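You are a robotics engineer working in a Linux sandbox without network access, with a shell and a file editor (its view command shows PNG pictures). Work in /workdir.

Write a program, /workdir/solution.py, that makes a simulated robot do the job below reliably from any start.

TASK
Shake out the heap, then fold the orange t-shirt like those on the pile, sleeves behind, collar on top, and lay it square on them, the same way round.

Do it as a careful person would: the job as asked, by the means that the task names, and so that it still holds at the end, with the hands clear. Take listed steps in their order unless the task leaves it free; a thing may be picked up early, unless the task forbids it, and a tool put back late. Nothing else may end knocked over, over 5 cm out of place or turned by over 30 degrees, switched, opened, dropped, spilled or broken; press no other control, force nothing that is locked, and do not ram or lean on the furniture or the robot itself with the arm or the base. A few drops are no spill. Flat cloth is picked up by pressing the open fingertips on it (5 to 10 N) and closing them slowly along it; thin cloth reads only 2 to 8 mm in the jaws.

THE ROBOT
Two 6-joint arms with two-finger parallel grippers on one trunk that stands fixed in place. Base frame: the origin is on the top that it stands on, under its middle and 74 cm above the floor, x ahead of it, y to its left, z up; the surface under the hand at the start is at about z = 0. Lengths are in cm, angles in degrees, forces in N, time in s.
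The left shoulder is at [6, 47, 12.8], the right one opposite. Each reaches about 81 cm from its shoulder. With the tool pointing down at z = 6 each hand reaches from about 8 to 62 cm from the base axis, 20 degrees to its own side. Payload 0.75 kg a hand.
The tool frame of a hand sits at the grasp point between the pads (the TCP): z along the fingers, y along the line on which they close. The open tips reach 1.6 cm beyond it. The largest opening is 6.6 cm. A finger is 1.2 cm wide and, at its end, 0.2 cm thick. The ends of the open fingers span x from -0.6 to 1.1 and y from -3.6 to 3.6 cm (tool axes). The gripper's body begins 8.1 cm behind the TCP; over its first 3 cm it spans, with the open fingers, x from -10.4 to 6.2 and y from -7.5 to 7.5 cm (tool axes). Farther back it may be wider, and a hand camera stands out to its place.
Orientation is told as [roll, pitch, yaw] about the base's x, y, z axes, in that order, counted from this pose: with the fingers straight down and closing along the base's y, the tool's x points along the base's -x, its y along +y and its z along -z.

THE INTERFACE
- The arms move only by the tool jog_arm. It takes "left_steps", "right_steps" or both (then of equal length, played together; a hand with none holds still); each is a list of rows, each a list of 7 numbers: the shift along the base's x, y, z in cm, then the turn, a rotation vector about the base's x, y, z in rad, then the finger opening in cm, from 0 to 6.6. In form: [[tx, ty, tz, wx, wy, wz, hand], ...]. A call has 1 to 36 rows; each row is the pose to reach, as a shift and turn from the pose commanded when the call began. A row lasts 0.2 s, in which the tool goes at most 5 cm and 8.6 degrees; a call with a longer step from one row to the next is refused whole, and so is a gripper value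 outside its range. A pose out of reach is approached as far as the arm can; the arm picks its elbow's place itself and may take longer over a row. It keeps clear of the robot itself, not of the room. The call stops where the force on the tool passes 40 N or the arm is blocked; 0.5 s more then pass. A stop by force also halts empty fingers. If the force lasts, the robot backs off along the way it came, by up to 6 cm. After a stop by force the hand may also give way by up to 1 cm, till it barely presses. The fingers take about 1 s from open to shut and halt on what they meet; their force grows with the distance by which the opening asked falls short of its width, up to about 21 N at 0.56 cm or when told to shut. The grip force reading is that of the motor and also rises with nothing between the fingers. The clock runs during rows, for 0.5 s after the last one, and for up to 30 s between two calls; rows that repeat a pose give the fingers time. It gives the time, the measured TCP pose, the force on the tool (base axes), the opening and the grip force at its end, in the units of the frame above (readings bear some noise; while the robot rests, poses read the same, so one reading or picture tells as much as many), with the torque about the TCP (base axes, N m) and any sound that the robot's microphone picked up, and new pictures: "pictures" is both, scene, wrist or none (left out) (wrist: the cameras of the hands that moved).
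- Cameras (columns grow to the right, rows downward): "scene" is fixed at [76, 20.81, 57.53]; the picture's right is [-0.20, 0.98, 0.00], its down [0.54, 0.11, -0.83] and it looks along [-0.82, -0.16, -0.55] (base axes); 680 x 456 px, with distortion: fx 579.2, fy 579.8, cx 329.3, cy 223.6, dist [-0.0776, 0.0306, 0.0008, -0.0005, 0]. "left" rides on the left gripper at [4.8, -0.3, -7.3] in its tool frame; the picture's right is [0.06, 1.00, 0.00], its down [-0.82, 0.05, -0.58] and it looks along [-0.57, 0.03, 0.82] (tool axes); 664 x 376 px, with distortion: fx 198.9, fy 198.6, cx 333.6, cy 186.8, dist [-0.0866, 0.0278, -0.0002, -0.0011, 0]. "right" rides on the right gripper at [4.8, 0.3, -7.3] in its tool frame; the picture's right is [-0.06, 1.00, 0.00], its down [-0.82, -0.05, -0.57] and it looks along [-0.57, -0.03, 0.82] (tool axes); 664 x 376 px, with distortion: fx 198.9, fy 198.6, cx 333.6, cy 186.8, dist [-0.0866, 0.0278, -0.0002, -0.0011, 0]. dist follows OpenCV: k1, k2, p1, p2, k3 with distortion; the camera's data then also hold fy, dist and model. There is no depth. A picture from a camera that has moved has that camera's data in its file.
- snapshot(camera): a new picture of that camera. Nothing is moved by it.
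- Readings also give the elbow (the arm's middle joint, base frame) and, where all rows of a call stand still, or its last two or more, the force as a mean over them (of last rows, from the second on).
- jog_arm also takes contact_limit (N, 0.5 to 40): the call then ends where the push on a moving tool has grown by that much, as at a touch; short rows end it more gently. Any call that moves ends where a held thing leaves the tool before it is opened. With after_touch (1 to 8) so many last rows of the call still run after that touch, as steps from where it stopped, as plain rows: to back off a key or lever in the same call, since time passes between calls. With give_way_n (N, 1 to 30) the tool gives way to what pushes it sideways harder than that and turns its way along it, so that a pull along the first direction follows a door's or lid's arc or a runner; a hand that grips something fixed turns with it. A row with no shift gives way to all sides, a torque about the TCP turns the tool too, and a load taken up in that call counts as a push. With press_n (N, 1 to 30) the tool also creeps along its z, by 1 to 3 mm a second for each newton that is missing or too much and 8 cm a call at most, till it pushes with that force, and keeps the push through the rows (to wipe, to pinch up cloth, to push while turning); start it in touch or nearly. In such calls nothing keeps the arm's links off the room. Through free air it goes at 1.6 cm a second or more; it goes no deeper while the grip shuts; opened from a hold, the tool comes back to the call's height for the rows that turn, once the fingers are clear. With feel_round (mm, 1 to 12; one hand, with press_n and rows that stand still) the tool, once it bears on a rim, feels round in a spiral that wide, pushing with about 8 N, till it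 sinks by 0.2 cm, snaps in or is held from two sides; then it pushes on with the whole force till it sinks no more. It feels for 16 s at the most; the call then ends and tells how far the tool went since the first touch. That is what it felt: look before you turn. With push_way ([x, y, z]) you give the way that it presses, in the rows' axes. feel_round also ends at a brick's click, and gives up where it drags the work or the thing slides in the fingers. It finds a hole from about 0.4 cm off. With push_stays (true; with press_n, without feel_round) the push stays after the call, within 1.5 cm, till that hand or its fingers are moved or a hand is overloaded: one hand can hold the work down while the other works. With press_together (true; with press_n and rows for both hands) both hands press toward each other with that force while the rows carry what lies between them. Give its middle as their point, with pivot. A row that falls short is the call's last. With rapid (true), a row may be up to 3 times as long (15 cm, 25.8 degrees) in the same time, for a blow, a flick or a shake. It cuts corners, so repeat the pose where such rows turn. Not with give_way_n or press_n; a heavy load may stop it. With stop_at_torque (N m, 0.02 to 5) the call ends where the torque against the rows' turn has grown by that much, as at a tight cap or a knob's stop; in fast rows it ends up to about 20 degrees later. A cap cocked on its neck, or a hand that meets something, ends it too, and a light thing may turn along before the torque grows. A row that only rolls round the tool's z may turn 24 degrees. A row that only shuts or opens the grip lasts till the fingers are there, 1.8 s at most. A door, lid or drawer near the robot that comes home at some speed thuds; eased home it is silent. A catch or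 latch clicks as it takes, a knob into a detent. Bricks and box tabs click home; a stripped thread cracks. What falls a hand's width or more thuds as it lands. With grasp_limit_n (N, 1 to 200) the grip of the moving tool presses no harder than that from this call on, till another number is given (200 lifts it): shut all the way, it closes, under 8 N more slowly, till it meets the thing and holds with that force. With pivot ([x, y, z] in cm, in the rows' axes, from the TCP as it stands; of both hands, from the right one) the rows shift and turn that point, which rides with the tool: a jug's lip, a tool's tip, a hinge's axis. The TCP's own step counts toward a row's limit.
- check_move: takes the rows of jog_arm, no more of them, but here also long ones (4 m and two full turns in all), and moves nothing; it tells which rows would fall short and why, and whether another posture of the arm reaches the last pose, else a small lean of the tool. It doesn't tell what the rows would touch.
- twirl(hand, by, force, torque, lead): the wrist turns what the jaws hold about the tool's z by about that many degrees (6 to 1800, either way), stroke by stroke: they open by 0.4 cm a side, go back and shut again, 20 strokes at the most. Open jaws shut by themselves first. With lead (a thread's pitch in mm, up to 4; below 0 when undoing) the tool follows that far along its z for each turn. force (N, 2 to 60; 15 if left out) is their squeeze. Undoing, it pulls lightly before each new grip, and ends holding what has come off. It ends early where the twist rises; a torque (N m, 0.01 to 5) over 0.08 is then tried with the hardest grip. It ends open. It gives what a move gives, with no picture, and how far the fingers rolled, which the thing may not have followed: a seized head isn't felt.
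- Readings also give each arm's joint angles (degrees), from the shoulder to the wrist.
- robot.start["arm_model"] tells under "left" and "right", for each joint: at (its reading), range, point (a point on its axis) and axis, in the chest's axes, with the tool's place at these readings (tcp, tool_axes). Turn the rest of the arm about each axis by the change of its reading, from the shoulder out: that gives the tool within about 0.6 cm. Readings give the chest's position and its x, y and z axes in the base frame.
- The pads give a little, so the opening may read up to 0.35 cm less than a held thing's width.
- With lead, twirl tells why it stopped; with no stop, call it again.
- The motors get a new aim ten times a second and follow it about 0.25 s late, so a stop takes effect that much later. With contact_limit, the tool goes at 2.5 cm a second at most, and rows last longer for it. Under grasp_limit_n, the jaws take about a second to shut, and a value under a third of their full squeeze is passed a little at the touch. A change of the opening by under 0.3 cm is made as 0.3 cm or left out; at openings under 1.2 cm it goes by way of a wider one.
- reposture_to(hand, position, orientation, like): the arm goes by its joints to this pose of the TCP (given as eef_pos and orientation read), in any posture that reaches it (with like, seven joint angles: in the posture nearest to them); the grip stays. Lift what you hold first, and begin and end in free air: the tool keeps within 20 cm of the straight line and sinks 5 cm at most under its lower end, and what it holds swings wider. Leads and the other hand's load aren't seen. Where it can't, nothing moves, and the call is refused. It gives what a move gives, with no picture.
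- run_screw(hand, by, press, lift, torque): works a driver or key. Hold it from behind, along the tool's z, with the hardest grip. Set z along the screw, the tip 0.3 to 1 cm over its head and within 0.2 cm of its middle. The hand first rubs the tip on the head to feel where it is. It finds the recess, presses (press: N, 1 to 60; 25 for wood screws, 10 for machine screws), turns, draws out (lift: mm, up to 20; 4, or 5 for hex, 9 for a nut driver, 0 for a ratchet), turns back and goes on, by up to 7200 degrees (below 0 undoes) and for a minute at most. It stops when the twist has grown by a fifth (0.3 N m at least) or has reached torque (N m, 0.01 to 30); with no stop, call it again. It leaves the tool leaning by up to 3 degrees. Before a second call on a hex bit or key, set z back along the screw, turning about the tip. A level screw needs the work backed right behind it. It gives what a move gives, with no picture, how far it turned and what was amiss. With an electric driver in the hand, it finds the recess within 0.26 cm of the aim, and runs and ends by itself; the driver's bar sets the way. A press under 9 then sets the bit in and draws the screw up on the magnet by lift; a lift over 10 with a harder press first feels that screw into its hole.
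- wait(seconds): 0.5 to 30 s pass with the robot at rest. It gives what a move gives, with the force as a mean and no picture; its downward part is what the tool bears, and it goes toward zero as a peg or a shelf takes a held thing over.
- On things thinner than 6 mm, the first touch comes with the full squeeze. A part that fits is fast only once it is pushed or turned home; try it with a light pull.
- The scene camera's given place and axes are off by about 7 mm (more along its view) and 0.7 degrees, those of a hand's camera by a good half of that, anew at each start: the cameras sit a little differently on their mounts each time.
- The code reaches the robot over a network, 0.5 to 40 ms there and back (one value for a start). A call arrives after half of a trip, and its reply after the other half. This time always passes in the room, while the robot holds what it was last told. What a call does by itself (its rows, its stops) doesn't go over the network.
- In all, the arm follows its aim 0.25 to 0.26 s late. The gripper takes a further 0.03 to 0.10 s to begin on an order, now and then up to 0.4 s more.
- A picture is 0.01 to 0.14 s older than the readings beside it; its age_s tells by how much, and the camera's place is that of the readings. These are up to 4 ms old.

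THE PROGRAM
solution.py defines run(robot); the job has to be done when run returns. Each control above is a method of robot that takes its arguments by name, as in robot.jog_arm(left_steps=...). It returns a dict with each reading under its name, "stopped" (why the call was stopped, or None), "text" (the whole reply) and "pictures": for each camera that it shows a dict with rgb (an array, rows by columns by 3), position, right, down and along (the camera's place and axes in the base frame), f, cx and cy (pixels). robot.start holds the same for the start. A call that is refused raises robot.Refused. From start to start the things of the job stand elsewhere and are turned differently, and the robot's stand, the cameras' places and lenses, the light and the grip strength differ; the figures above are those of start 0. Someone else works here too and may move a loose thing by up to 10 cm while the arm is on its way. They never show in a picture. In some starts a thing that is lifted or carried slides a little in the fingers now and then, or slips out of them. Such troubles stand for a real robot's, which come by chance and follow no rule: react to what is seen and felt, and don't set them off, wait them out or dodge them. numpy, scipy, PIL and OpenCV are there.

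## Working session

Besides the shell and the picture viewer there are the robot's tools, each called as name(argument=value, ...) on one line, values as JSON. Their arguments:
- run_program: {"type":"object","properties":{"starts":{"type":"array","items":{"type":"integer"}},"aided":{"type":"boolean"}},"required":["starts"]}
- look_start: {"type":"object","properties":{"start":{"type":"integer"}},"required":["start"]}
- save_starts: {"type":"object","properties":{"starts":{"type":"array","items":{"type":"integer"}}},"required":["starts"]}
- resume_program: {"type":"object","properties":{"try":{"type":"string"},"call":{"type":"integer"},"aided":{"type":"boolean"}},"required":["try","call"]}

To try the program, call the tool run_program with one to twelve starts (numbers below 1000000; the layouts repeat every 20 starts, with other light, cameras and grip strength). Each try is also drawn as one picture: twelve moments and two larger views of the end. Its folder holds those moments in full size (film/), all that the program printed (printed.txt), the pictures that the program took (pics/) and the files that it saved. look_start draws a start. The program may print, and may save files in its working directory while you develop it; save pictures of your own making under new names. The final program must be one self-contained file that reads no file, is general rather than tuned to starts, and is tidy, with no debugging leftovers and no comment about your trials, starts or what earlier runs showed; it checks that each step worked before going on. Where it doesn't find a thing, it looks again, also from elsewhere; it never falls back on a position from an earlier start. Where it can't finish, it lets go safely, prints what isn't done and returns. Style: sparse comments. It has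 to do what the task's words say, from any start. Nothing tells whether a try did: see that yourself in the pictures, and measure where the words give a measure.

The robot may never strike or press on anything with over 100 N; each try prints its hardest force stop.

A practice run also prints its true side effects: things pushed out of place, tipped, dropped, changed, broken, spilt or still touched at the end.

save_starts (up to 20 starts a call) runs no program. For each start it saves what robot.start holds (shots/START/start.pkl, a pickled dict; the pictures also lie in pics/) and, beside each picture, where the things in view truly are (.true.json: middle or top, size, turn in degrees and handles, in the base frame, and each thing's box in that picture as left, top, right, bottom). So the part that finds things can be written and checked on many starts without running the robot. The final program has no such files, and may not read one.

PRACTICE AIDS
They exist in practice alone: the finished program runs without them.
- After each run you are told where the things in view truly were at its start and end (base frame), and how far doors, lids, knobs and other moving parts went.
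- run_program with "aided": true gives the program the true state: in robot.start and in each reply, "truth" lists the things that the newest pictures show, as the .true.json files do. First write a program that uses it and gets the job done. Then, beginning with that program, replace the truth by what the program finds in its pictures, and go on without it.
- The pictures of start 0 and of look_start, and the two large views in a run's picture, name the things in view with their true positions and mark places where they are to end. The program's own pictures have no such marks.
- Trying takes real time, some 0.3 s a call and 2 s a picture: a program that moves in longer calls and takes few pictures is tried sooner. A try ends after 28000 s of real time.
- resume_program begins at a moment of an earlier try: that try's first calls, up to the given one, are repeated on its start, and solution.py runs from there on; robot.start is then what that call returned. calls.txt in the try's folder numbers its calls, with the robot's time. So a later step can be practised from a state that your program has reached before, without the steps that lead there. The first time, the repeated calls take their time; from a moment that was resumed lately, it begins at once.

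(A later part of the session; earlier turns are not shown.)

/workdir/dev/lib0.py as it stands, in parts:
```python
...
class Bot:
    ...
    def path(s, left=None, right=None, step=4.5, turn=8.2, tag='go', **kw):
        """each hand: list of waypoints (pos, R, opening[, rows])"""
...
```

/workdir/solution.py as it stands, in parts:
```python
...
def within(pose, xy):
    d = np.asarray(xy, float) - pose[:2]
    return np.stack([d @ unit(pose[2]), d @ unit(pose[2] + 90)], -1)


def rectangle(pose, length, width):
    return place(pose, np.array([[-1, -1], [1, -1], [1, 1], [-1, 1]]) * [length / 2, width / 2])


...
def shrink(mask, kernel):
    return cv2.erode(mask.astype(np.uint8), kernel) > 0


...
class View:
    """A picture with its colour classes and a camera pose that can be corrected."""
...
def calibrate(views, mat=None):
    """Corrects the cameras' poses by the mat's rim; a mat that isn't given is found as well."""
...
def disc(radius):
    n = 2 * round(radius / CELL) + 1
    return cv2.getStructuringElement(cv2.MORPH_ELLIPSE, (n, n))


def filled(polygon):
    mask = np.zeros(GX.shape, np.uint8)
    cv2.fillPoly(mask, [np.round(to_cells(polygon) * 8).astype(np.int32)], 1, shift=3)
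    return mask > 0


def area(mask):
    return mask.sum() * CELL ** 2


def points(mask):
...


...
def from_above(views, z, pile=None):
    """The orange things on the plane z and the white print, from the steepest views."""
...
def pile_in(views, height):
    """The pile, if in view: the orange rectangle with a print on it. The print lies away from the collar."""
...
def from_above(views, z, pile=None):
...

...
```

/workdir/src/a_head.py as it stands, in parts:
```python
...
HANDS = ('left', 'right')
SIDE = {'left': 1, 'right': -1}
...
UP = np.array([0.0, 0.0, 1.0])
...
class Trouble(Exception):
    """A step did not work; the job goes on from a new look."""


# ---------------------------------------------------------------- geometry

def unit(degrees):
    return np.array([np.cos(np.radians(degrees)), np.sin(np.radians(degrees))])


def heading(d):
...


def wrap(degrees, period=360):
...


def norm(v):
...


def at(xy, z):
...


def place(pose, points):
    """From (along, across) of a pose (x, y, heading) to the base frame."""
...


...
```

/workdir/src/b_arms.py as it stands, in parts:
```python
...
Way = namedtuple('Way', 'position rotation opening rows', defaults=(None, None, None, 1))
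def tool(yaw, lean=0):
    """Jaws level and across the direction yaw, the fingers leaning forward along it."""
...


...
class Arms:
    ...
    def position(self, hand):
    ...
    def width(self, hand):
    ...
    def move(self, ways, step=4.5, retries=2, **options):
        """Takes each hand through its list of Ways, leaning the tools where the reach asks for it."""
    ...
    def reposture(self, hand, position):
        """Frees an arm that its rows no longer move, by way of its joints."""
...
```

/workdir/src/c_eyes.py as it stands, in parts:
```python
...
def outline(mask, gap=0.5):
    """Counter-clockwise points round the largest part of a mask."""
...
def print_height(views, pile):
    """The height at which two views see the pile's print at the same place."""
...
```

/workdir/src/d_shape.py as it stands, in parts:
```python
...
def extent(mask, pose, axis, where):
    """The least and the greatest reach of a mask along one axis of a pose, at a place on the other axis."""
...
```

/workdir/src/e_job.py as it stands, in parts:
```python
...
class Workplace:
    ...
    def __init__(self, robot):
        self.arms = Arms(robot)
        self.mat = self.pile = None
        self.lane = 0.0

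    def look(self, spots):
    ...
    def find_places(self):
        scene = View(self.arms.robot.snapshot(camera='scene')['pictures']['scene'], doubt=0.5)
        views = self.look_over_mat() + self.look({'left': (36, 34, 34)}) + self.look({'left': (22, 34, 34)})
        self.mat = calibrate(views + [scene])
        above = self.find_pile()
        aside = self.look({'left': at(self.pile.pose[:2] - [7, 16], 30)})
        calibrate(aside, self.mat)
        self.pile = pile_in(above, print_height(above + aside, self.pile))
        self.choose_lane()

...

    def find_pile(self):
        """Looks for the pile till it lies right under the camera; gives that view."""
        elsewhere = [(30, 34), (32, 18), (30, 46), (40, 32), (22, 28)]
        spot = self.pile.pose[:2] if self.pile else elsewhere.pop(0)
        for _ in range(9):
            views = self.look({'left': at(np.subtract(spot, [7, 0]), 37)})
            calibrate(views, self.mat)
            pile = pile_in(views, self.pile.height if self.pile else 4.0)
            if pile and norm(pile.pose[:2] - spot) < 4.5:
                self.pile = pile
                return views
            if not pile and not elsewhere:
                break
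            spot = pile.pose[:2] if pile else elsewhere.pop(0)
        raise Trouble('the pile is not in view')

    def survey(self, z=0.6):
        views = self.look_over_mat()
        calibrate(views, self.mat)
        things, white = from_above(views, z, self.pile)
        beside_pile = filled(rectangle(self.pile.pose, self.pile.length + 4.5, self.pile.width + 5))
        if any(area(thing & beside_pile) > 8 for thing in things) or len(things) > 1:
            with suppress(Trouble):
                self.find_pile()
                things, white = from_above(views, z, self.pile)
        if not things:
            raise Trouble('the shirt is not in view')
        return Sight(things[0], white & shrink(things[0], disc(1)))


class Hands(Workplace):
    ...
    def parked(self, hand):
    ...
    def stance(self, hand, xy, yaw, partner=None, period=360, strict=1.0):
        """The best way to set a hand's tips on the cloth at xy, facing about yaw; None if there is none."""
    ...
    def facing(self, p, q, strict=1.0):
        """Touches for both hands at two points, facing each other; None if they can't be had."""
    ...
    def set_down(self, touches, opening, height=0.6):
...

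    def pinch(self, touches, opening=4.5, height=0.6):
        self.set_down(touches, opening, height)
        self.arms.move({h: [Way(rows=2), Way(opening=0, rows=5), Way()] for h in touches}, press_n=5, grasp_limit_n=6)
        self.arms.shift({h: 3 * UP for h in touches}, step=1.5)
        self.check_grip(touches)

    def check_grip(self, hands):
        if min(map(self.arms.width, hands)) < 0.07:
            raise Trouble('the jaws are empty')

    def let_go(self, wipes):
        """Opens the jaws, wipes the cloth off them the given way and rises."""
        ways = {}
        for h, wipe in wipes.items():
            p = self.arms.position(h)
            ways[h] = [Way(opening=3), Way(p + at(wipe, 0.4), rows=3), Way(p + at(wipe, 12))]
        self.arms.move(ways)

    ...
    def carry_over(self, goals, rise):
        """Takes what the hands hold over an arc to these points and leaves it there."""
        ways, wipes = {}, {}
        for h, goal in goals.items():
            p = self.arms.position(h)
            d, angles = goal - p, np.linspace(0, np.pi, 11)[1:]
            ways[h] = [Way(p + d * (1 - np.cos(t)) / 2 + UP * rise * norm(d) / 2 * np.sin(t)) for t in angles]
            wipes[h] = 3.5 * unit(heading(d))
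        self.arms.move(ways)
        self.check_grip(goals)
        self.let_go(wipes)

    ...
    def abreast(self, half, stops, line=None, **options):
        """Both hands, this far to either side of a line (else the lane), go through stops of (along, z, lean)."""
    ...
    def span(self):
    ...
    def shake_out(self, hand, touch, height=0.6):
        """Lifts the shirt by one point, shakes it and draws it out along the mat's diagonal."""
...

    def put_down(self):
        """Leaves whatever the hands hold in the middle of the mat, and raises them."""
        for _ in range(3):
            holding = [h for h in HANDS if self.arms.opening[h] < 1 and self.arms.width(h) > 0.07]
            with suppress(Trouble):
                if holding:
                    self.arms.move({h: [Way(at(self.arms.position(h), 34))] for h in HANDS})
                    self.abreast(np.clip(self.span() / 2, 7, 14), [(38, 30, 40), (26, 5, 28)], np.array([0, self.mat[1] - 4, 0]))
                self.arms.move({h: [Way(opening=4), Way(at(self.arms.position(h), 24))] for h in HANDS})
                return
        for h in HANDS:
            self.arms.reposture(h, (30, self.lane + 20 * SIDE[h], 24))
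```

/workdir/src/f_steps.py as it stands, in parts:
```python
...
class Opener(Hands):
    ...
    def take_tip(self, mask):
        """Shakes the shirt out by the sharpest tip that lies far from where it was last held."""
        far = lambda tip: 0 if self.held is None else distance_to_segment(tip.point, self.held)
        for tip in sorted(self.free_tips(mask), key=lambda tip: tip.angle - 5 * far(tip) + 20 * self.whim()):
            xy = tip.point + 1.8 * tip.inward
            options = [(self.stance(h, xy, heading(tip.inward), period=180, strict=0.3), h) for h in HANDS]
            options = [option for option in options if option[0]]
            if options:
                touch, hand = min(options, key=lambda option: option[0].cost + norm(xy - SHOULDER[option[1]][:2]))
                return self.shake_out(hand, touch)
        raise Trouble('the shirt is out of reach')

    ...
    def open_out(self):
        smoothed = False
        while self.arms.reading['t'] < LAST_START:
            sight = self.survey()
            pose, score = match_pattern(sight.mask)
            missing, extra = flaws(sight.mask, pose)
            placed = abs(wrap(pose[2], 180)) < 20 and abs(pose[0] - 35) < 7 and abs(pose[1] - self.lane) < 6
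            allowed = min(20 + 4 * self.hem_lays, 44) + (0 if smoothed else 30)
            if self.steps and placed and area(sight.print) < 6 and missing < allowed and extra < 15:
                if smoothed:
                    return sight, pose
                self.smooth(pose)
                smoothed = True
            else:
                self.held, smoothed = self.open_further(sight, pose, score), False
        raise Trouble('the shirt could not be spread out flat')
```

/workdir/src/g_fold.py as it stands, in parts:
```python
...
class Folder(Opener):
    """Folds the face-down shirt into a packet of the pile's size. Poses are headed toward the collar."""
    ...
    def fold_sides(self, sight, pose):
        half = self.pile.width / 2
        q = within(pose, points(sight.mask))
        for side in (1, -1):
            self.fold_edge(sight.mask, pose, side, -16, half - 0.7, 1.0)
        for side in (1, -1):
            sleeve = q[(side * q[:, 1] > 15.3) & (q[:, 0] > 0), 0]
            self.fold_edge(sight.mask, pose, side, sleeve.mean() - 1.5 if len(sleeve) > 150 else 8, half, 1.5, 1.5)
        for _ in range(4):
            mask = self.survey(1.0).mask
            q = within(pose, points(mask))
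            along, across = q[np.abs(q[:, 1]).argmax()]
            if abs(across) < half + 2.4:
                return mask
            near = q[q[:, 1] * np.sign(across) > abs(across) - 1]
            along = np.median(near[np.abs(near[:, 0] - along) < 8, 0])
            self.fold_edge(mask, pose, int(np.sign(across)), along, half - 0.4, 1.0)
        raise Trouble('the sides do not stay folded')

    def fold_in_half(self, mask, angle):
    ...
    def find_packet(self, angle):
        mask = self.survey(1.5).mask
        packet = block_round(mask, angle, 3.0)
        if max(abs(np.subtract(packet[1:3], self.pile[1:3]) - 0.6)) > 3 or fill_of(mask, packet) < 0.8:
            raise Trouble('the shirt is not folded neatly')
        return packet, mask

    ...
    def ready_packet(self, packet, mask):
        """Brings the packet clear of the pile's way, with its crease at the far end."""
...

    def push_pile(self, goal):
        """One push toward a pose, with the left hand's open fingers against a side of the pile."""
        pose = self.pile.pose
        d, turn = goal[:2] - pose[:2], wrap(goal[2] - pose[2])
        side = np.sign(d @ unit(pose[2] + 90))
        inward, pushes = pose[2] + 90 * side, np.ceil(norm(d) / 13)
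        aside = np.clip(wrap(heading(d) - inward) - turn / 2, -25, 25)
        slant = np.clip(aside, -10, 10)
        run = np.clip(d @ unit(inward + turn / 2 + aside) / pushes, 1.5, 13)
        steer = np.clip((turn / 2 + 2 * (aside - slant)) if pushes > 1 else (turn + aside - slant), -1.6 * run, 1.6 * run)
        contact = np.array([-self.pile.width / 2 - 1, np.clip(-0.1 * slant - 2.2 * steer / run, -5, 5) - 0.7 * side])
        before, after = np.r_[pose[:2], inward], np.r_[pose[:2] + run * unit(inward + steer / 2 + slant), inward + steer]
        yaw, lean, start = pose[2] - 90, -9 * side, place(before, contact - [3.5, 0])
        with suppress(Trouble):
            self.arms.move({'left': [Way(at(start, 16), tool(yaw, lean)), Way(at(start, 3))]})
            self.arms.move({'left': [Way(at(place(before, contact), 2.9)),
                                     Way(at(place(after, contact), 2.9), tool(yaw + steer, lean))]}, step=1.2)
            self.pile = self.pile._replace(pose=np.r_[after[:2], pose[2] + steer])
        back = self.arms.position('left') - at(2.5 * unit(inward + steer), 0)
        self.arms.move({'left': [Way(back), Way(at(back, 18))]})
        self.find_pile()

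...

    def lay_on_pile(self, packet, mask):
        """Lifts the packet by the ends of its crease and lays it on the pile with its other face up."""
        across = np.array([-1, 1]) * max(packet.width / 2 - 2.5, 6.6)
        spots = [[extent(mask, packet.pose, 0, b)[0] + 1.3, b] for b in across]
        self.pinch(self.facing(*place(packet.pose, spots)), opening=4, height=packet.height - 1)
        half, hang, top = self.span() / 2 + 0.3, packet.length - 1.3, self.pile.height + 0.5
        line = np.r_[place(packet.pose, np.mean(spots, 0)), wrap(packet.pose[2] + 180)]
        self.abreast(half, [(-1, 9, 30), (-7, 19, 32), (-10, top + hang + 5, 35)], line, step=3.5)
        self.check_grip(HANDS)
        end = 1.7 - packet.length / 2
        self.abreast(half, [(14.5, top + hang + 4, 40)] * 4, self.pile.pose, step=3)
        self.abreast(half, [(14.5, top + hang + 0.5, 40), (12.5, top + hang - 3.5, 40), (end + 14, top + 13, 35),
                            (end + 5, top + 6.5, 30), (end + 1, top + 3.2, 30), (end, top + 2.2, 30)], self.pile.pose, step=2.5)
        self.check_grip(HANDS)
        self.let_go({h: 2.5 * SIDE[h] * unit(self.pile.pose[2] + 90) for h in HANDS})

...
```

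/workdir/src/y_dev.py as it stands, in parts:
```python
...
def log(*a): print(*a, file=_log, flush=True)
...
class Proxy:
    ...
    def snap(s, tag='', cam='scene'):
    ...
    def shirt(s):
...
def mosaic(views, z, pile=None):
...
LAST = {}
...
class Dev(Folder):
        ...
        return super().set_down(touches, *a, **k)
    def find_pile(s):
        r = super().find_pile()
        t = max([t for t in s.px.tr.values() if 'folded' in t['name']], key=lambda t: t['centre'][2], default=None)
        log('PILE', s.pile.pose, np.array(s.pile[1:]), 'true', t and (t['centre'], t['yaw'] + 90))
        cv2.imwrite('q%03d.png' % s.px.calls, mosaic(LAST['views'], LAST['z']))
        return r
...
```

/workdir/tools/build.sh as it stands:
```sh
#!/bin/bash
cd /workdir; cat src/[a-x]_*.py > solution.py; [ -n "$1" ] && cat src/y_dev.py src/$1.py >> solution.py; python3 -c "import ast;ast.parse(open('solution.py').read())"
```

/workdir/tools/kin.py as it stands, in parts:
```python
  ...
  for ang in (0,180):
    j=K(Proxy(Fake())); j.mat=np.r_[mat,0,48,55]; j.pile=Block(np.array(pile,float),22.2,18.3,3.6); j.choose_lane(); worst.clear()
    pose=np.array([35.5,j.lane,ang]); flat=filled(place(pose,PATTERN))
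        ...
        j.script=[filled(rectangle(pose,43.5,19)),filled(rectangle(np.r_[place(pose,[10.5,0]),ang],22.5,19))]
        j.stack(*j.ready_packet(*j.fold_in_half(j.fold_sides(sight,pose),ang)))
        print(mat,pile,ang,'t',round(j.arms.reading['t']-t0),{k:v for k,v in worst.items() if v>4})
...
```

View /workdir/v/a.png

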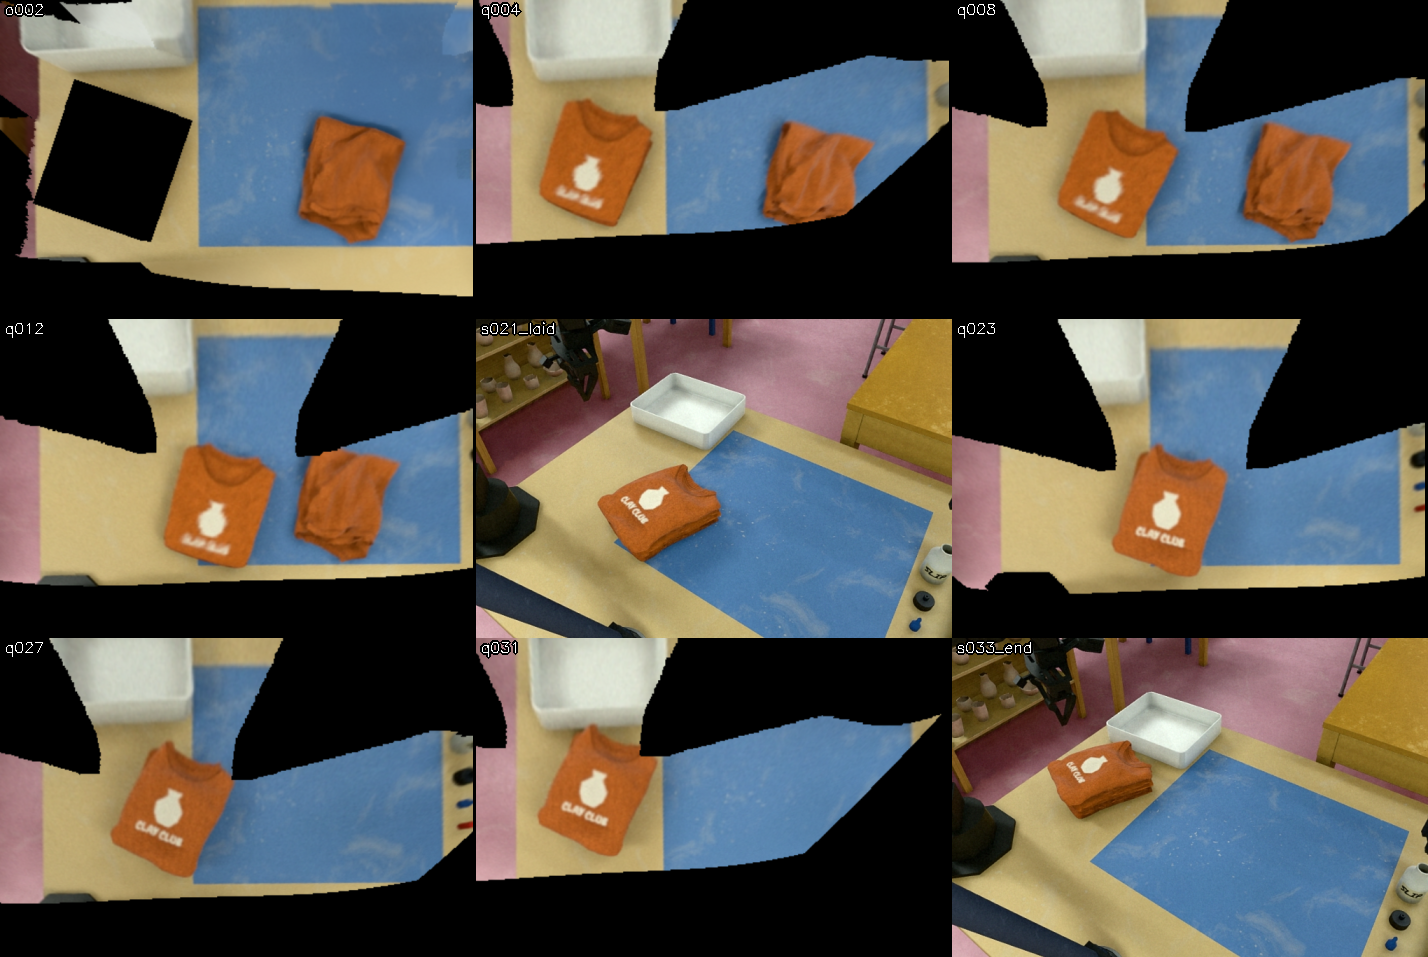

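```bash
cd /workdir; grep LAID runs/033_start2/log.txt; ls runs/033_start2/pics | tail -8; python3 - <<'E'
import cv2,numpy as np,glob
a=cv2.imread('runs/033_start2/s021_laid.png')[190:360,160:370]
b=cv2.imread('runs/033_start2/s033_end.png')[120:290,120:330]
f=sorted(glob.glob('runs/033_start2/pics/*left.png'))
c=cv2.imread(f[-1])[130:300,230:440]
d=cv2.imread(f[-3])[130:300,230:440]
im=np.vstack([np.hstack([a,b]),np.hstack([c,d])])
cv2.imwrite('v/a.png',cv2.resize(im,None,fx=3,fy=3,interpolation=cv2.INTER_CUBIC))
E
```

```text
LAID {'name': 'orange t-shirt', 'centre': [27.6, 15.9, 5.8], 'corners': [[40.8, 19.1, 5.6], [21.0, 26.3, 6.1], [16.3, 10.6, 5.8], [35.9, 4.4, 4.2]], 'top_z': 8.0, 'own_corners': [[37.7, 18.0, 4.3], [32.4, 10.5, 5.6], [33.4, 19.6, 6.8], [33.4, 13.5, 5.2]], 'lies_open': 0.27, 'neck': [38.8, 12.8, 4.7]}
175_left.json
175_left.png
179_left.json
179_left.png
184_left.json
184_left.png
186_scene.json
186_scene.png
```

View /workdir/v/a.png

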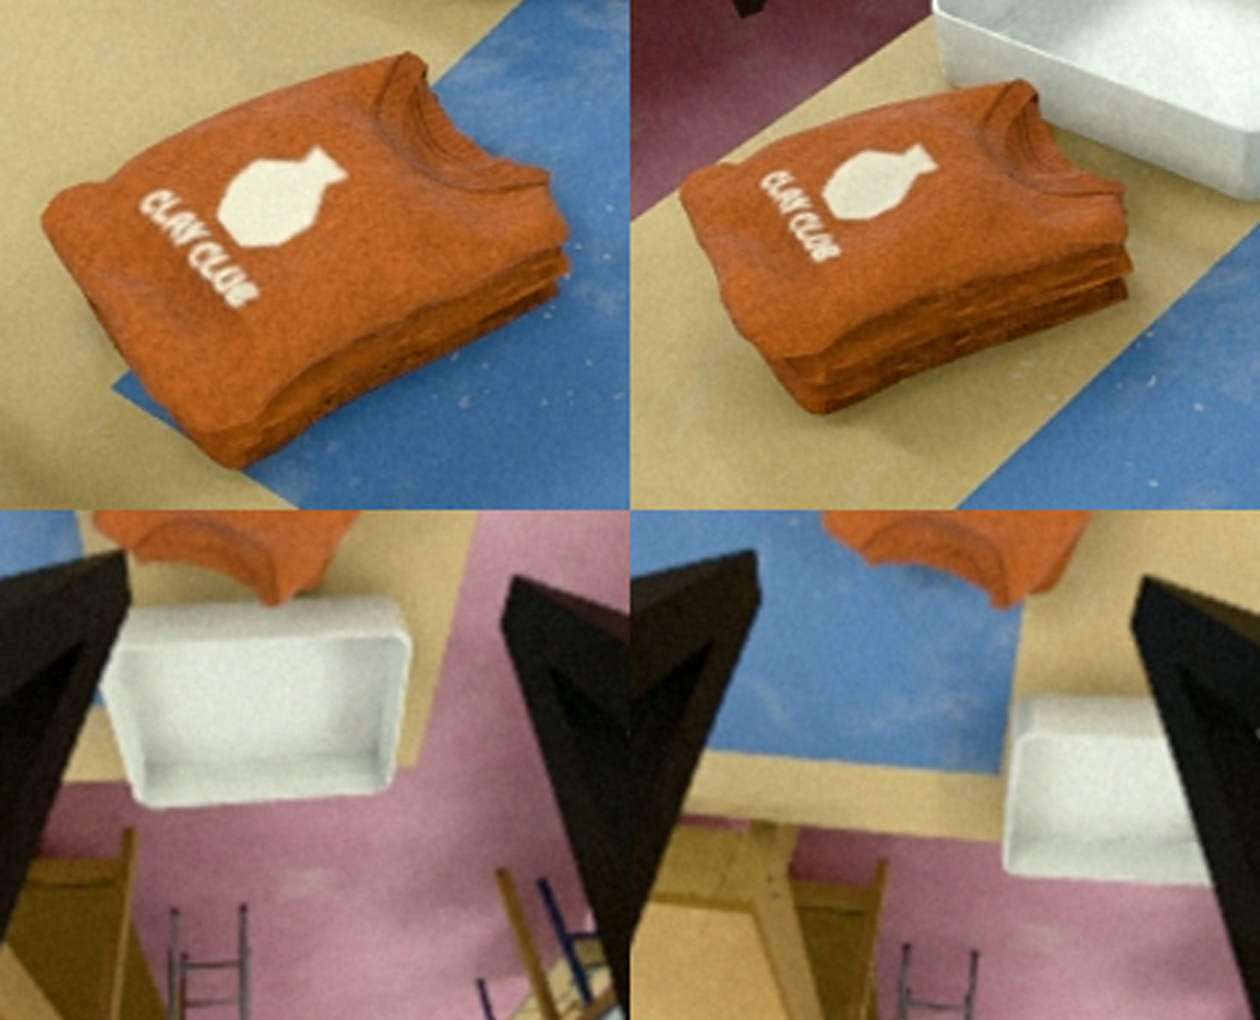

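```bash
cd /workdir; cat tools/pics.py; ls runs/033_start2/pics | tail -22 | grep png; tools/build.sh; cat > /tmp/pr.py <<'E'
import sys; sys.path[:0]=['/workdir','/workdir/tools']
from solution import *
import json,glob
mat=np.array([42.43, -7.62, 0.45, 48.24, 55.29])
def load(f):
    p=json.load(open(f[:-4]+'.json')); p['rgb']=cv2.imread(f)[...,::-1]; return p
for f in sorted(glob.glob('/workdir/runs/033_start2/pics/*left.png'))[-6:]:
    v=View(load(f)); calibrate([v],mat)
    for h in (3.6,5.6,6.6):
        pile=pile_in([v],h); things,white=from_above([v],h)
        top=filled(rectangle(*pile[:3])); mark=white&shrink(top,disc(.6))
        q=within(pile.pose,points(mark))
        print(f[-12:],h,np.round(pile.pose,1),np.round(pile[1:3],1),'print %.1f'%area(mark),np.round(q.mean(0),1),np.round(np.percentile(q,[1,99],0).T.ravel(),1),np.round(v.p,1))
E
python3 /tmp/pr.py
```

```text
import json,glob,os,sys
for f in 'a_head b_arms c_eyes d_shape'.split(): exec(open(f'/workdir/src/{f}.py').read())
np.set_printoptions(precision=2,suppress=True)
def load(f):
    d=json.load(open(f[:-3]+'json')); d['rgb']=cv2.imread(f)[...,::-1]; return d
150_right.png
151_left.png
151_right.png
153_left.png
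158_left.png
162_left.png
173_scene.png
175_left.png
179_left.png
184_left.png
186_scene.png
153_left.png 3.6 [ 34.7  35.1 -19.7] [21.9 18.5] print 24.6 [-3.6  0.4] [-8.   0.3 -3.5  3.9] [22.1 34.8 45.1]
153_left.png 5.6 [ 34.   35.  -19.5] [20.8 17.6] print 21.9 [-3.4  0.3] [-7.6  0.3 -3.3  3.8] [22.1 34.8 45.1]
153_left.png 6.6 [ 33.7  35.  -19.6] [20.3 17.2] print 21.5 [-3.3  0.3] [-7.5  0.4 -3.2  3.6] [22.1 34.8 45.1]
158_left.png 3.6 [ 32.4  26.3 -25.6] [21.9 18. ] print 25.5 [-3.8 -0.1] [-8.4  0.2 -4.   3.6] [21.5 24.9 45.6]
158_left.png 5.6 [ 31.9  26.3 -26.1] [20.8 17.1] print 23.2 [-3.6 -0.2] [-8.   0.2 -3.9  3.2] [21.5 24.9 45.6]
158_left.png 6.6 [ 31.6  26.3 -26.1] [20.2 16.7] print 22.4 [-3.5 -0.2] [-7.8  0.2 -3.9  3.2] [21.5 24.9 45.6]
162_left.png 3.6 [ 29.7  15.8 -15.6] [21.7 18. ] print 26.2 [-3.8  0.1] [-8.4  0.3 -3.8  3.7] [19.3 15.2 45.3]
162_left.png 5.6 [ 29.2  15.8 -16. ] [20.7 17.1] print 23.6 [-3.6  0. ] [-7.9  0.3 -3.7  3.5] [19.3 15.2 45.3]
162_left.png 6.6 [ 28.9  15.8 -15.5] [20.1 16.7] print 22.3 [-3.5  0.1] [-7.7  0.3 -3.6  3.4] [19.3 15.2 45.3]
175_left.png 3.6 [ 29.3  15.8 -17.1] [24.  18.6] print 36.2 [-1.2  0.3] [-6.1 10.7 -4.5  4.8] [17.7 15.8 44.8]
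175_left.png 5.6 [ 28.7  15.8 -17. ] [22.8 17.8] print 32.7 [-1.2  0.3] [-5.8  3.3 -4.2  4.6] [17.7 15.8 44.8]
175_left.png 6.6 [ 28.4  15.8 -16.9] [22.2 17.3] print 31.0 [-1.1  0.3] [-5.6 10.2 -4.1  4.5] [17.7 15.8 44.8]
179_left.png 3.6 [ 33.5  24.5 -25.5] [24.2 18.5] print 34.1 [-1.3  0.6] [-6.2  3.3 -4.1  4.4] [19.7 24.4 45.4]
179_left.png 5.6 [ 32.8  24.6 -25.4] [23.  17.6] print 31.4 [-1.2  0.5] [-5.9  3.2 -4.   4. ] [19.7 24.4 45.4]
179_left.png 6.6 [ 32.5  24.5 -26.1] [22.4 17.3] print 29.5 [-1.2  0.6] [-5.7  3.1 -3.8  3.9] [19.7 24.4 45.4]
184_left.png 3.6 [ 37.1  34.3 -25.2] [23.5 18.4] print 33.5 [-1.   0.8] [-5.9 10.9 -4.   8.3] [22.9 34.  44.8]
184_left.png 5.6 [ 36.4  34.3 -25. ] [22.2 17.5] print 30.4 [-0.9  0.8] [-5.6 10.3 -3.7  7.9] [22.9 34.  44.8]
184_left.png 6.6 [ 36.   34.3 -25. ] [21.7 17.1] print 28.5 [-0.9  0.8] [-5.4  9.9 -3.5  7.6] [22.9 34.  44.8]
```

```bash
cd /workdir; python3 - <<'E'
def sub(f,a,b):
    s=open(f).read(); assert s.count(a)==1,(f,a,s.count(a)); open(f,'w').write(s.replace(a,b))
def between(f,a,b,new):
    s=open(f).read(); i=s.index(a); j=s.index(b,i) if b else len(s); open(f,'w').write(s[:i]+new+s[j:])
e='src/e_job.py'; g='src/g_fold.py'; f='src/f_steps.py'
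sub(e,'''        self.mat = self.pile = None
        self.lane = 0.0
''','''        self.mat = self.pile = self.home = None
        self.lane = self.skew = 0.0
''')
between(e,"        self.pile = pile_in(above, print_height","    def find_pile",'''        self.pile = pile_in(above, print_height(above + aside, self.pile)) or self.pile

    def look_at(self, spot):
        views = self.look({'left': at(np.subtract(spot, [7, 0]), 37)})
        calibrate(views, self.mat)
        return views

''')
sub(e,'''            views = self.look({'left': at(np.subtract(spot, [7, 0]), 37)})
            calibrate(views, self.mat)
            pile =''','''            views = self.look_at(spot)
            pile =''')
sub(e,'''        if not things:
            raise Trouble('the shirt is not in view')
''','''        if not things:
            raise Lost('the shirt is not in view')
''')
sub('src/a_head.py','''the job goes on from a new look."""
''','''the job goes on from a new look."""


class Lost(Trouble):
    """The shirt is not on the table."""
''')
between(e,"    def pinch","    def check_grip",'''    def pinch(self, touches, opening=4.5, height=0.6):
        for push in (5, 8):
            self.set_down(touches, opening, height)
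            self.arms.move({h: [Way(rows=2), Way(opening=0, rows=5), Way()] for h in touches}, press_n=push, grasp_limit_n=6)
            self.arms.shift({h: 3 * UP for h in touches}, step=1.5)
            if all(map(self.holds, touches)):
                return
            self.arms.move({h: [Way(at(self.arms.position(h), height + 2)), Way(opening=opening)] for h in touches})
        raise Trouble('the jaws catch no cloth')

    def holds(self, hand):
        return self.arms.opening[hand] < 1 and self.arms.width(hand) > 0.07

''')
sub(e,'''        if min(map(self.arms.width, hands)) < 0.07:
            raise Trouble('the jaws are empty')''','''        if not all(map(self.holds, hands)):
            raise Trouble('the shirt slipped out of the jaws')''')
sub(e,"Way(p + at(wipe, 0.4), rows=3)","Way(p + at(wipe, 0.6), rows=3)")
sub(e,"wipes[h] = 3.5 * unit(heading(d))","wipes[h] = 2.5 * unit(heading(d))")
between(e,"    def put_down",None,'''    def put_down(self):
        """Leaves whatever the hands hold on the mat, and raises them."""
        for _ in range(3):
            holding = [h for h in HANDS if self.holds(h)]
            with suppress(Trouble):
                if holding:
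                    self.arms.move({h: [Way(at(self.arms.position(h), 34))] for h in HANDS})
                    self.abreast(np.clip(self.span() / 2, 7, 12), [(44, 30, 40), (24, 5, 28)],
                                 np.array([0, self.lane - 4 * SIDE[holding[0]] * (len(holding) == 1) - 2, 0]))
                self.arms.move({h: [Way(opening=4), Way(at(self.arms.position(h), 24))] for h in HANDS})
                return
        for h in HANDS:
            self.arms.reposture(h, (30, self.lane + 20 * SIDE[h], 24))

    def push_pile(self, goal):
        """One push toward a pose, with the left hand's open fingers against a side of the pile."""
        pose = self.pile.pose
        self.home = pose if self.home is None else self.home
        d, turn = goal[:2] - pose[:2], wrap(goal[2] - pose[2])
        side = np.sign(d @ unit(pose[2] + 90))
        inward, pushes = pose[2] + 90 * side, np.ceil(norm(d) / 13)
        aside = np.clip(wrap(heading(d) - inward) - turn / 2, -25, 25)
        slant = np.clip(aside, -10, 10)
        run = np.clip(d @ unit(inward + turn / 2 + aside) / pushes, 1.5, 13)
        steer = np.clip(turn / 2 + 2 * (aside - slant) if pushes > 1 else turn + aside - slant, -1.6 * run, 1.6 * run)
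        contact = np.array([-self.pile.width / 2 - 1, np.clip(-0.1 * slant - 2.2 * steer / run, -5, 5) - 0.7 * side])
        before, after = np.r_[pose[:2], inward], np.r_[pose[:2] + run * unit(inward + steer / 2 + slant), inward + steer]
        yaw, lean, start = pose[2] - 90 - self.skew, -9 * side, place(before, contact - [3.5, 0])
        with suppress(Trouble):
            self.arms.move({'right': self.parked('right'),
                            'left': [Way(at(start, 16), tool(yaw, lean), 6.6), Way(at(start, 3))]})
            self.arms.move({'left': [Way(at(place(before, contact), 2.9)),
                                     Way(at(place(after, contact), 2.9), tool(yaw + steer, lean))]}, step=1.2)
            self.pile = self.pile._replace(pose=np.r_[after[:2], pose[2] + steer])
        back, meant = self.arms.position('left') - at(2.5 * unit(inward + steer), 0), self.pile.pose[2]
        self.arms.move({'left': [Way(back), Way(at(back, 18))]})
        self.find_pile()
        self.skew = np.clip(self.skew + 0.6 * wrap(self.pile.pose[2] - meant), -8, 8)

    def slide_pile(self, goal, retreat):
        """Pushes the pile to a pose; where it arrives askew, it takes a new run from the side of retreat."""
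        for _ in range(10):
            along, across = within(goal, self.pile.pose[:2])
            if abs(across) > 1.8:
                self.push_pile(goal)
            elif abs(along) > 2.6 or abs(wrap(goal[2] - self.pile.pose[2])) > 13:
                self.push_pile(np.r_[place(goal, [0, 11 * retreat]), goal[2]])
            else:
                return
        raise Trouble('the pile could not be slid into place')

    def make_room(self):
        """Chooses the lane on which the shirt is worked, and slides the pile off it if need be."""
        edge = lambda: rectangle(*self.pile[:3])[:, 1].min()
        lack = self.mat[1] - 3.5 + 23 - edge()
        if lack > 4:
            with suppress(Trouble):
                self.find_pile()
                self.slide_pile(self.pile.pose + [0, lack + 2, 0], 1)
        self.lane = np.clip(min(0, edge() - 24.5), self.mat[1] - 3.5, self.mat[1] + 3.5)

''')
sub(f,'''            sight = self.survey()
''','''            self.make_room()
            sight = self.survey()
''')
sub(g,"half - 0.7, 1.0)","half - 0.3, 1.0)")
sub(g,"else 8, half, 1.5, 1.5)","else 8, half + 0.3, 1.5, 1.5)")
sub(g,"along, half - 0.4, 1.0)","along, half - 0.2, 1.0)")
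sub(g,"- 0.6)) > 3 or","- 0.6)) > 2.4 or")
between(g,"    def push_pile",None,'''    def lay_on_pile(self, packet, mask, nudge):
        """Lifts the packet by the ends of its crease and lays it on the pile with the collar's leaf up."""
        across = np.array([-1, 1]) * max(packet.width / 2 - 2.5, 6.6)
        spots = [[extent(mask, packet.pose, 0, b)[0] + 1.3, b] for b in across]
        self.pinch(self.facing(*place(packet.pose, spots)), opening=4, height=packet.height - 1)
        half, hang, top = self.span() / 2 + 0.3, packet.length - 1.3, self.pile.height + 0.5
        line = np.r_[place(packet.pose, np.mean(spots, 0)), wrap(packet.pose[2], 180)]
        way = np.sign(unit(packet.pose[2])[0])
        self.abreast(half, [(way, packet.height + 6, 30), (7 * way, packet.height + 16, 32), (10 * way, top + hang + 5, 35)],
                     line, step=3.5)
        self.check_grip(HANDS)
        line, end = np.r_[place(self.pile.pose, nudge), self.pile.pose[2]], 2.5 - packet.length / 2
        self.abreast(half, [(15, top + hang + 4, 40)] * 4, line, step=3)
        self.check_grip(HANDS)
        self.abreast(half, [(15, top + hang + 0.5, 40), (13, top + hang - 3.5, 40), (end + 14, top + 13, 35),
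                            (end + 5, top + 6.5, 30), (end + 1, top + 3.2, 30), (end, top + 2.2, 30)], line, step=2.5)
        self.let_go({h: 2.5 * SIDE[h] * unit(line[2] + 90) for h in HANDS})

    def misfit(self):
        """How far the shirt lies off the pile, along and across, and how the stack looks; None if it is untidy."""
        self.arms.move({h: self.parked(h)[:1 if h == 'left' else 2] for h in HANDS})
        views, height = self.look_at(self.pile.pose[:2]), self.pile.height + 2
        things, white = from_above(views, height)
        middle = filled(rectangle(self.pile.pose, self.pile.length - 3, self.pile.width - 3))
        stack, seen = max(things, key=lambda thing: area(thing & middle), default=None), pile_in(views, height)
        if seen and area(white & middle) > 22:
            q, half = within(self.pile.pose, outline(stack)), np.array(self.pile[1:3]) / 2
            over = np.maximum([q.max(0) - half, -q.min(0) - half], 0)
            mark = np.median(within(seen.pose, points(white & middle)), 0)
            if over.sum(0).max() < 6 and over.min(0).max() < 1.5 and abs(mark[1]) < 2.5 and abs(wrap(seen.pose[2] - self.pile.pose[2])) < 15:
                return over[0] - over[1], over.max(), seen

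    def take_off_pile(self):
        spot = place(self.pile.pose, [-7, -3])
        self.held = self.shake_out('left', self.stance('left', spot, -90, period=180, strict=0.3), self.pile.height + 2.5)

    def stack(self, packet, mask):
        self.arms.move({'right': self.parked('right')})
        self.find_pile()
        angle, nudge = np.clip(self.pile.pose[2], -15, -3), np.zeros(2)
        self.slide_pile(np.array([29.5 - 0.17 * angle, packet.pose[1] + 25, angle]), 1)
        for _ in range(3):
            self.lay_on_pile(packet, mask, nudge)
            found = self.misfit()
            if not found:
                break
            shift, overhang, seen = found
            if overhang < 2.1:
                return self.adopt(seen)
            packet = packet._replace(pose=np.r_[place(self.pile.pose, shift), seen.pose[2]], height=self.pile.height + 3.5)
            mask, nudge = filled(rectangle(*packet[:3])), nudge - 0.7 * shift
        raise Trouble('the shirt does not lie square on the pile')

    def adopt(self, stack):
        """From here on the pile is known by the look of the shirt on top of it."""
        if self.home is not None:
            self.home = np.r_[place(self.home, within(self.pile.pose, stack.pose[:2])), self.home[2]]
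        self.pile, self.stacked = stack, True

    def fold(self):
        try:
            sight, pose = self.open_out()
        except Lost:
            self.take_off_pile()
            sight, pose = self.open_out()
        strip = self.fold_sides(sight, pose)
        self.stack(*self.ready_packet(*self.fold_in_half(strip, pose[2])))

    def put_pile_back(self):
        if self.home is not None:
            self.find_pile()
            self.slide_pile(self.home, -1)
        self.arms.move({h: self.parked(h) for h in HANDS})

    def attempt(self, step, tries):
        """Tries a step till it works; gives what went wrong last if it never does."""
        for _ in range(tries):
            try:
                return step()
            except Trouble as trouble:
                problem = trouble
                self.put_down()
            if self.arms.reading['t'] > LAST_START and step == self.fold:
                break
        return problem

    def work(self):
        problem = self.attempt(self.find_places, 3) or self.attempt(self.fold, 20)
        if problem:
            print(f'Not done: the shirt is not folded and laid square on the pile ({problem}).')
        problem = self.attempt(self.put_pile_back, 3)
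        if problem:
            print(f'Not done: the pile is not back in its place ({problem}).')


def run(robot):
    Folder(robot).work()
''')
sub(g,"self.pile, self.stacked = stack, True","self.pile = stack")
E
python3 - <<'E'
s=open('/workdir/src/y_dev.py').read()
i=s.index("    def lay_on_pile")
s=s[:i]+'''    def misfit(s):
        r = super().misfit(); cv2.imwrite('q%03d.png' % s.px.calls, mosaic(LAST['views'], LAST['z']))
        s.px.snap('laid'); log('LAID', r, s.px.shirt()); return r
    def put_down(s):
        import sys
        log('TROUBLE', repr(sys.exc_info()[1])); s.px.snap('trouble'); super().put_down()
    def open_further(s, *a):
        r = super().open_further(*a); log('STEP', s.steps, 'hem lays', s.hem_lays); return r
'''
open('/workdir/src/y_dev.py','w').write(s)
E
cat > /workdir/src/z1.py <<'E'
LAST_START = 620
def run(robot):
    job = Dev(robot)
    try: job.work()
    except Exception:
        import traceback; log('CRASH', traceback.format_exc()); print('CRASH')
    job.px.snap('end'); log('END', job.px.shirt())
E
cd /workdir; sed -i 's/j.choose_lane()/j.make_room()/; s/    def find_pile(s)/    def misfit(s): return np.zeros(2),0,s.pile\n    def find_pile(s)/; s/j.stack(\*j.ready_packet(\*j.fold_in_half(j.fold_sides(sight,pose),ang)))/&; j.lay_on_pile(Block(j.pile.pose,22,18,7),filled(rectangle(j.pile.pose,22,18)),np.zeros(2)); j.take_off_pile(); j.arms.move({"left":[Way(opening=0)]}); j.put_down(); j.put_pile_back()/' tools/kin.py; tools/build.sh z1; python3 tools/kin.py; grep -c INFEAS /tmp/fake/log.txt
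```

```text
(32, -7.5) (25.5, 26.5, 12) 0 t 213 {'look': 18, 'shake_out': 26, 'let_go': 18, 'spread': 68, 'carry_over': 30, 'lay_on_pile': 30, 'put_down': 24}
(32, -7.5) (25.5, 26.5, 12) 180 t 170 {'look': 18, 'shake_out': 26, 'let_go': 18, 'spread': 68, 'carry_over': 18, 'push_pile': 6, 'lay_on_pile': 28, 'put_down': 24}
(42, 2.5) (32.6, 45.7, 11) 0 t 254 {'look': 10, 'shake_out': 16, 'let_go': 18, 'spread': 52, 'carry_over': 10, 'push_pile': 12, 'lay_on_pile': 26, 'put_down': 24}
(42, 2.5) (32.6, 45.7, 11) 180 t 224 {'look': 10, 'shake_out': 16, 'let_go': 18, 'spread': 52, 'carry_over': 14, 'push_pile': 12, 'lay_on_pile': 26, 'put_down': 24}
(42, -7.5) (31.8, 26.6, 22) 0 t 216 {'look': 20, 'shake_out': 26, 'let_go': 18, 'spread': 56, 'carry_over': 34, 'push_pile': 10, 'lay_on_pile': 36, 'put_down': 24}
(42, -7.5) (31.8, 26.6, 22) 180 t 171 {'look': 20, 'shake_out': 26, 'let_go': 18, 'spread': 50, 'carry_over': 20, 'push_pile': 12, 'lay_on_pile': 28, 'put_down': 24}
(42, -7.5) (35.4, 35, -20) 0 t 236 {'look': 6, 'shake_out': 20, 'let_go': 18, 'spread': 58, 'carry_over': 18, 'push_pile': 6, 'lay_on_pile': 12, 'put_down': 24}
(42, -7.5) (35.4, 35, -20) 180 t 205 {'look': 6, 'shake_out': 20, 'let_go': 16, 'spread': 58, 'carry_over': 16, 'push_pile': 6, 'lay_on_pile': 12, 'put_down': 24}
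(42, 2.5) (31.5, 34.9, 22) 0 t 232 {'look': 8, 'shake_out': 16, 'let_go': 18, 'spread': 54, 'carry_over': 12, 'push_pile': 8, 'lay_on_pile': 24, 'put_down': 24}
(42, 2.5) (31.5, 34.9, 22) 180 t 202 {'look': 8, 'shake_out': 16, 'let_go': 18, 'spread': 54, 'carry_over': 16, 'push_pile': 8, 'lay_on_pile': 24, 'put_down': 24}
8
```

```bash
cd /workdir; python3 - <<'E'
def sub(f,a,b):
    s=open(f).read(); assert s.count(a)==1,(f,a,s.count(a)); open(f,'w').write(s.replace(a,b))
e='src/e_job.py'; g='src/g_fold.py'; f='src/f_steps.py'
sub(e,'''                self.pile = pile
                return views''','''                self.pile = self.pile._replace(pose=pile.pose) if self.pile else pile
                return views''')
sub(f,'''                return self.shake_out(hand, touch)
        raise Trouble('the shirt is out of reach')''','''                return self.shake_out(hand, touch)
        raise Lost('no tip of the shirt is within reach')''')
sub('src/a_head.py','The shirt is not on the table.','No part of the shirt lies free on the table.')
E
grep -A1 INFEAS /tmp/fake/log.txt | cut -c1-150; sed -n '/^# ---.*opening/,$p' src/f_steps.py | head -0; cat tools/seq.py
```

```text
   INFEASIBLE left 7 [54.3 -0.4 44.2]
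   INFEASIBLE left 8 [55.4 -0.4 44.1]
   INFEASIBLE left 12 [56.5 -0.4 43. ]
   INFEASIBLE left 13 [56.5 -0.4 42. ]
#45 [spread] t=106.3 r=1 n=33 l [20.  -0.4  2.4] [  0 -16 -86] F[0 0 0] w0.4 | r [ 20.  -18.1   2.4] [  0 -16  86] F[-1  0  0] w0.4
--
   INFEASIBLE left 7 [54.3 -0.4 44.2]
   INFEASIBLE left 8 [55.4 -0.4 44.1]
   INFEASIBLE left 12 [56.5 -0.4 43. ]
   INFEASIBLE left 13 [56.5 -0.4 42. ]
#45 [spread] t=106.5 r=1 n=33 l [20.  -0.4  2.4] [  0 -16 -86] F[0 0 0] w0.4 | r [ 20.  -18.1   2.4] [  0 -16  86] F[-1  0  0] w0.4
# usage: seq.py RUNGLOB [scale] ; env K=starts, A/B = first/last survey, COLS
import sys,glob,pickle,os
sys.path[:0]=['tools']
from mont import mont
for f in 'a_head b_arms c_eyes d_shape'.split(): exec(open(f'src/{f}.py').read())
E=os.environ.get; rows=[]
for d in sorted(glob.glob('runs/'+sys.argv[1]),key=lambda s:(s.split('_start')[0],int(s.split('start')[1]))):
    k=d.split('start')[1]
    if E('K') and k not in E('K').split(','): continue
    r=[]
    for f in sorted(glob.glob(d+'/o[0-9]*.pkl'))[int(E('A',0)):int(E('B',99))]:
        D=pickle.load(open(f,'rb')); im=cv2.imread(f[:-3]+'png')
        c=lambda p: tuple(int(v) for v in np.round(to_cells(np.array(p[:2],float))))
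        if D['score']>.5: cv2.polylines(im,[np.round(to_cells(place(D['pose'],PATTERN))).astype(np.int32)],True,(0,255,0))
        if D.get('truth') and not E('NT'):
            for i,p in enumerate(D['truth']['own_corners']+[D['truth']['neck']]): cv2.putText(im,'HHSSN'[i],tuple(np.array(c(p))+[-4,4]),0,.45,(0,0,0),2)
        for m in D['marks']:
            if m[0]=='line': cv2.arrowedLine(im,c(m[1]),c(m[2]),(0,255,255),1)
            else: cv2.line(im,c(m[1]-2.2*m[2]),c(m[1]+2.2*m[2]),(255,255,255) if m[0]=='left' else (255,255,0),2)
        y0=c([0,D['lane']])[0]
        r.append((im[25:335,y0-150:y0+150],f"{k} {os.path.basename(f)[1:4]} {D['score']:.2f} {area(D['mask']):.0f}"))
    rows.append(r)
n=max(len(r) for r in rows)
if E('COLS'): a=sum(rows,[]); n=int(E('COLS'))
else: a=sum([r+[(np.zeros((10,10,3),np.uint8),'')]*(n-len(r)) for r in rows],[])
mont([x[0] for x in a],n,'v/a.png',float(sys.argv[2]) if len(sys.argv)>2 else .7,[x[1] for x in a])
```

```bash
cd /workdir; tools/build.sh z1; python3 tools/kin.py | tail -1
```

```text
(42, 2.5) (31.5, 34.9, 22) 180 t 202 {'look': 8, 'shake_out': 16, 'let_go': 18, 'spread': 54, 'carry_over': 16, 'push_pile': 8, 'lay_on_pile': 24, 'put_down': 24}
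```

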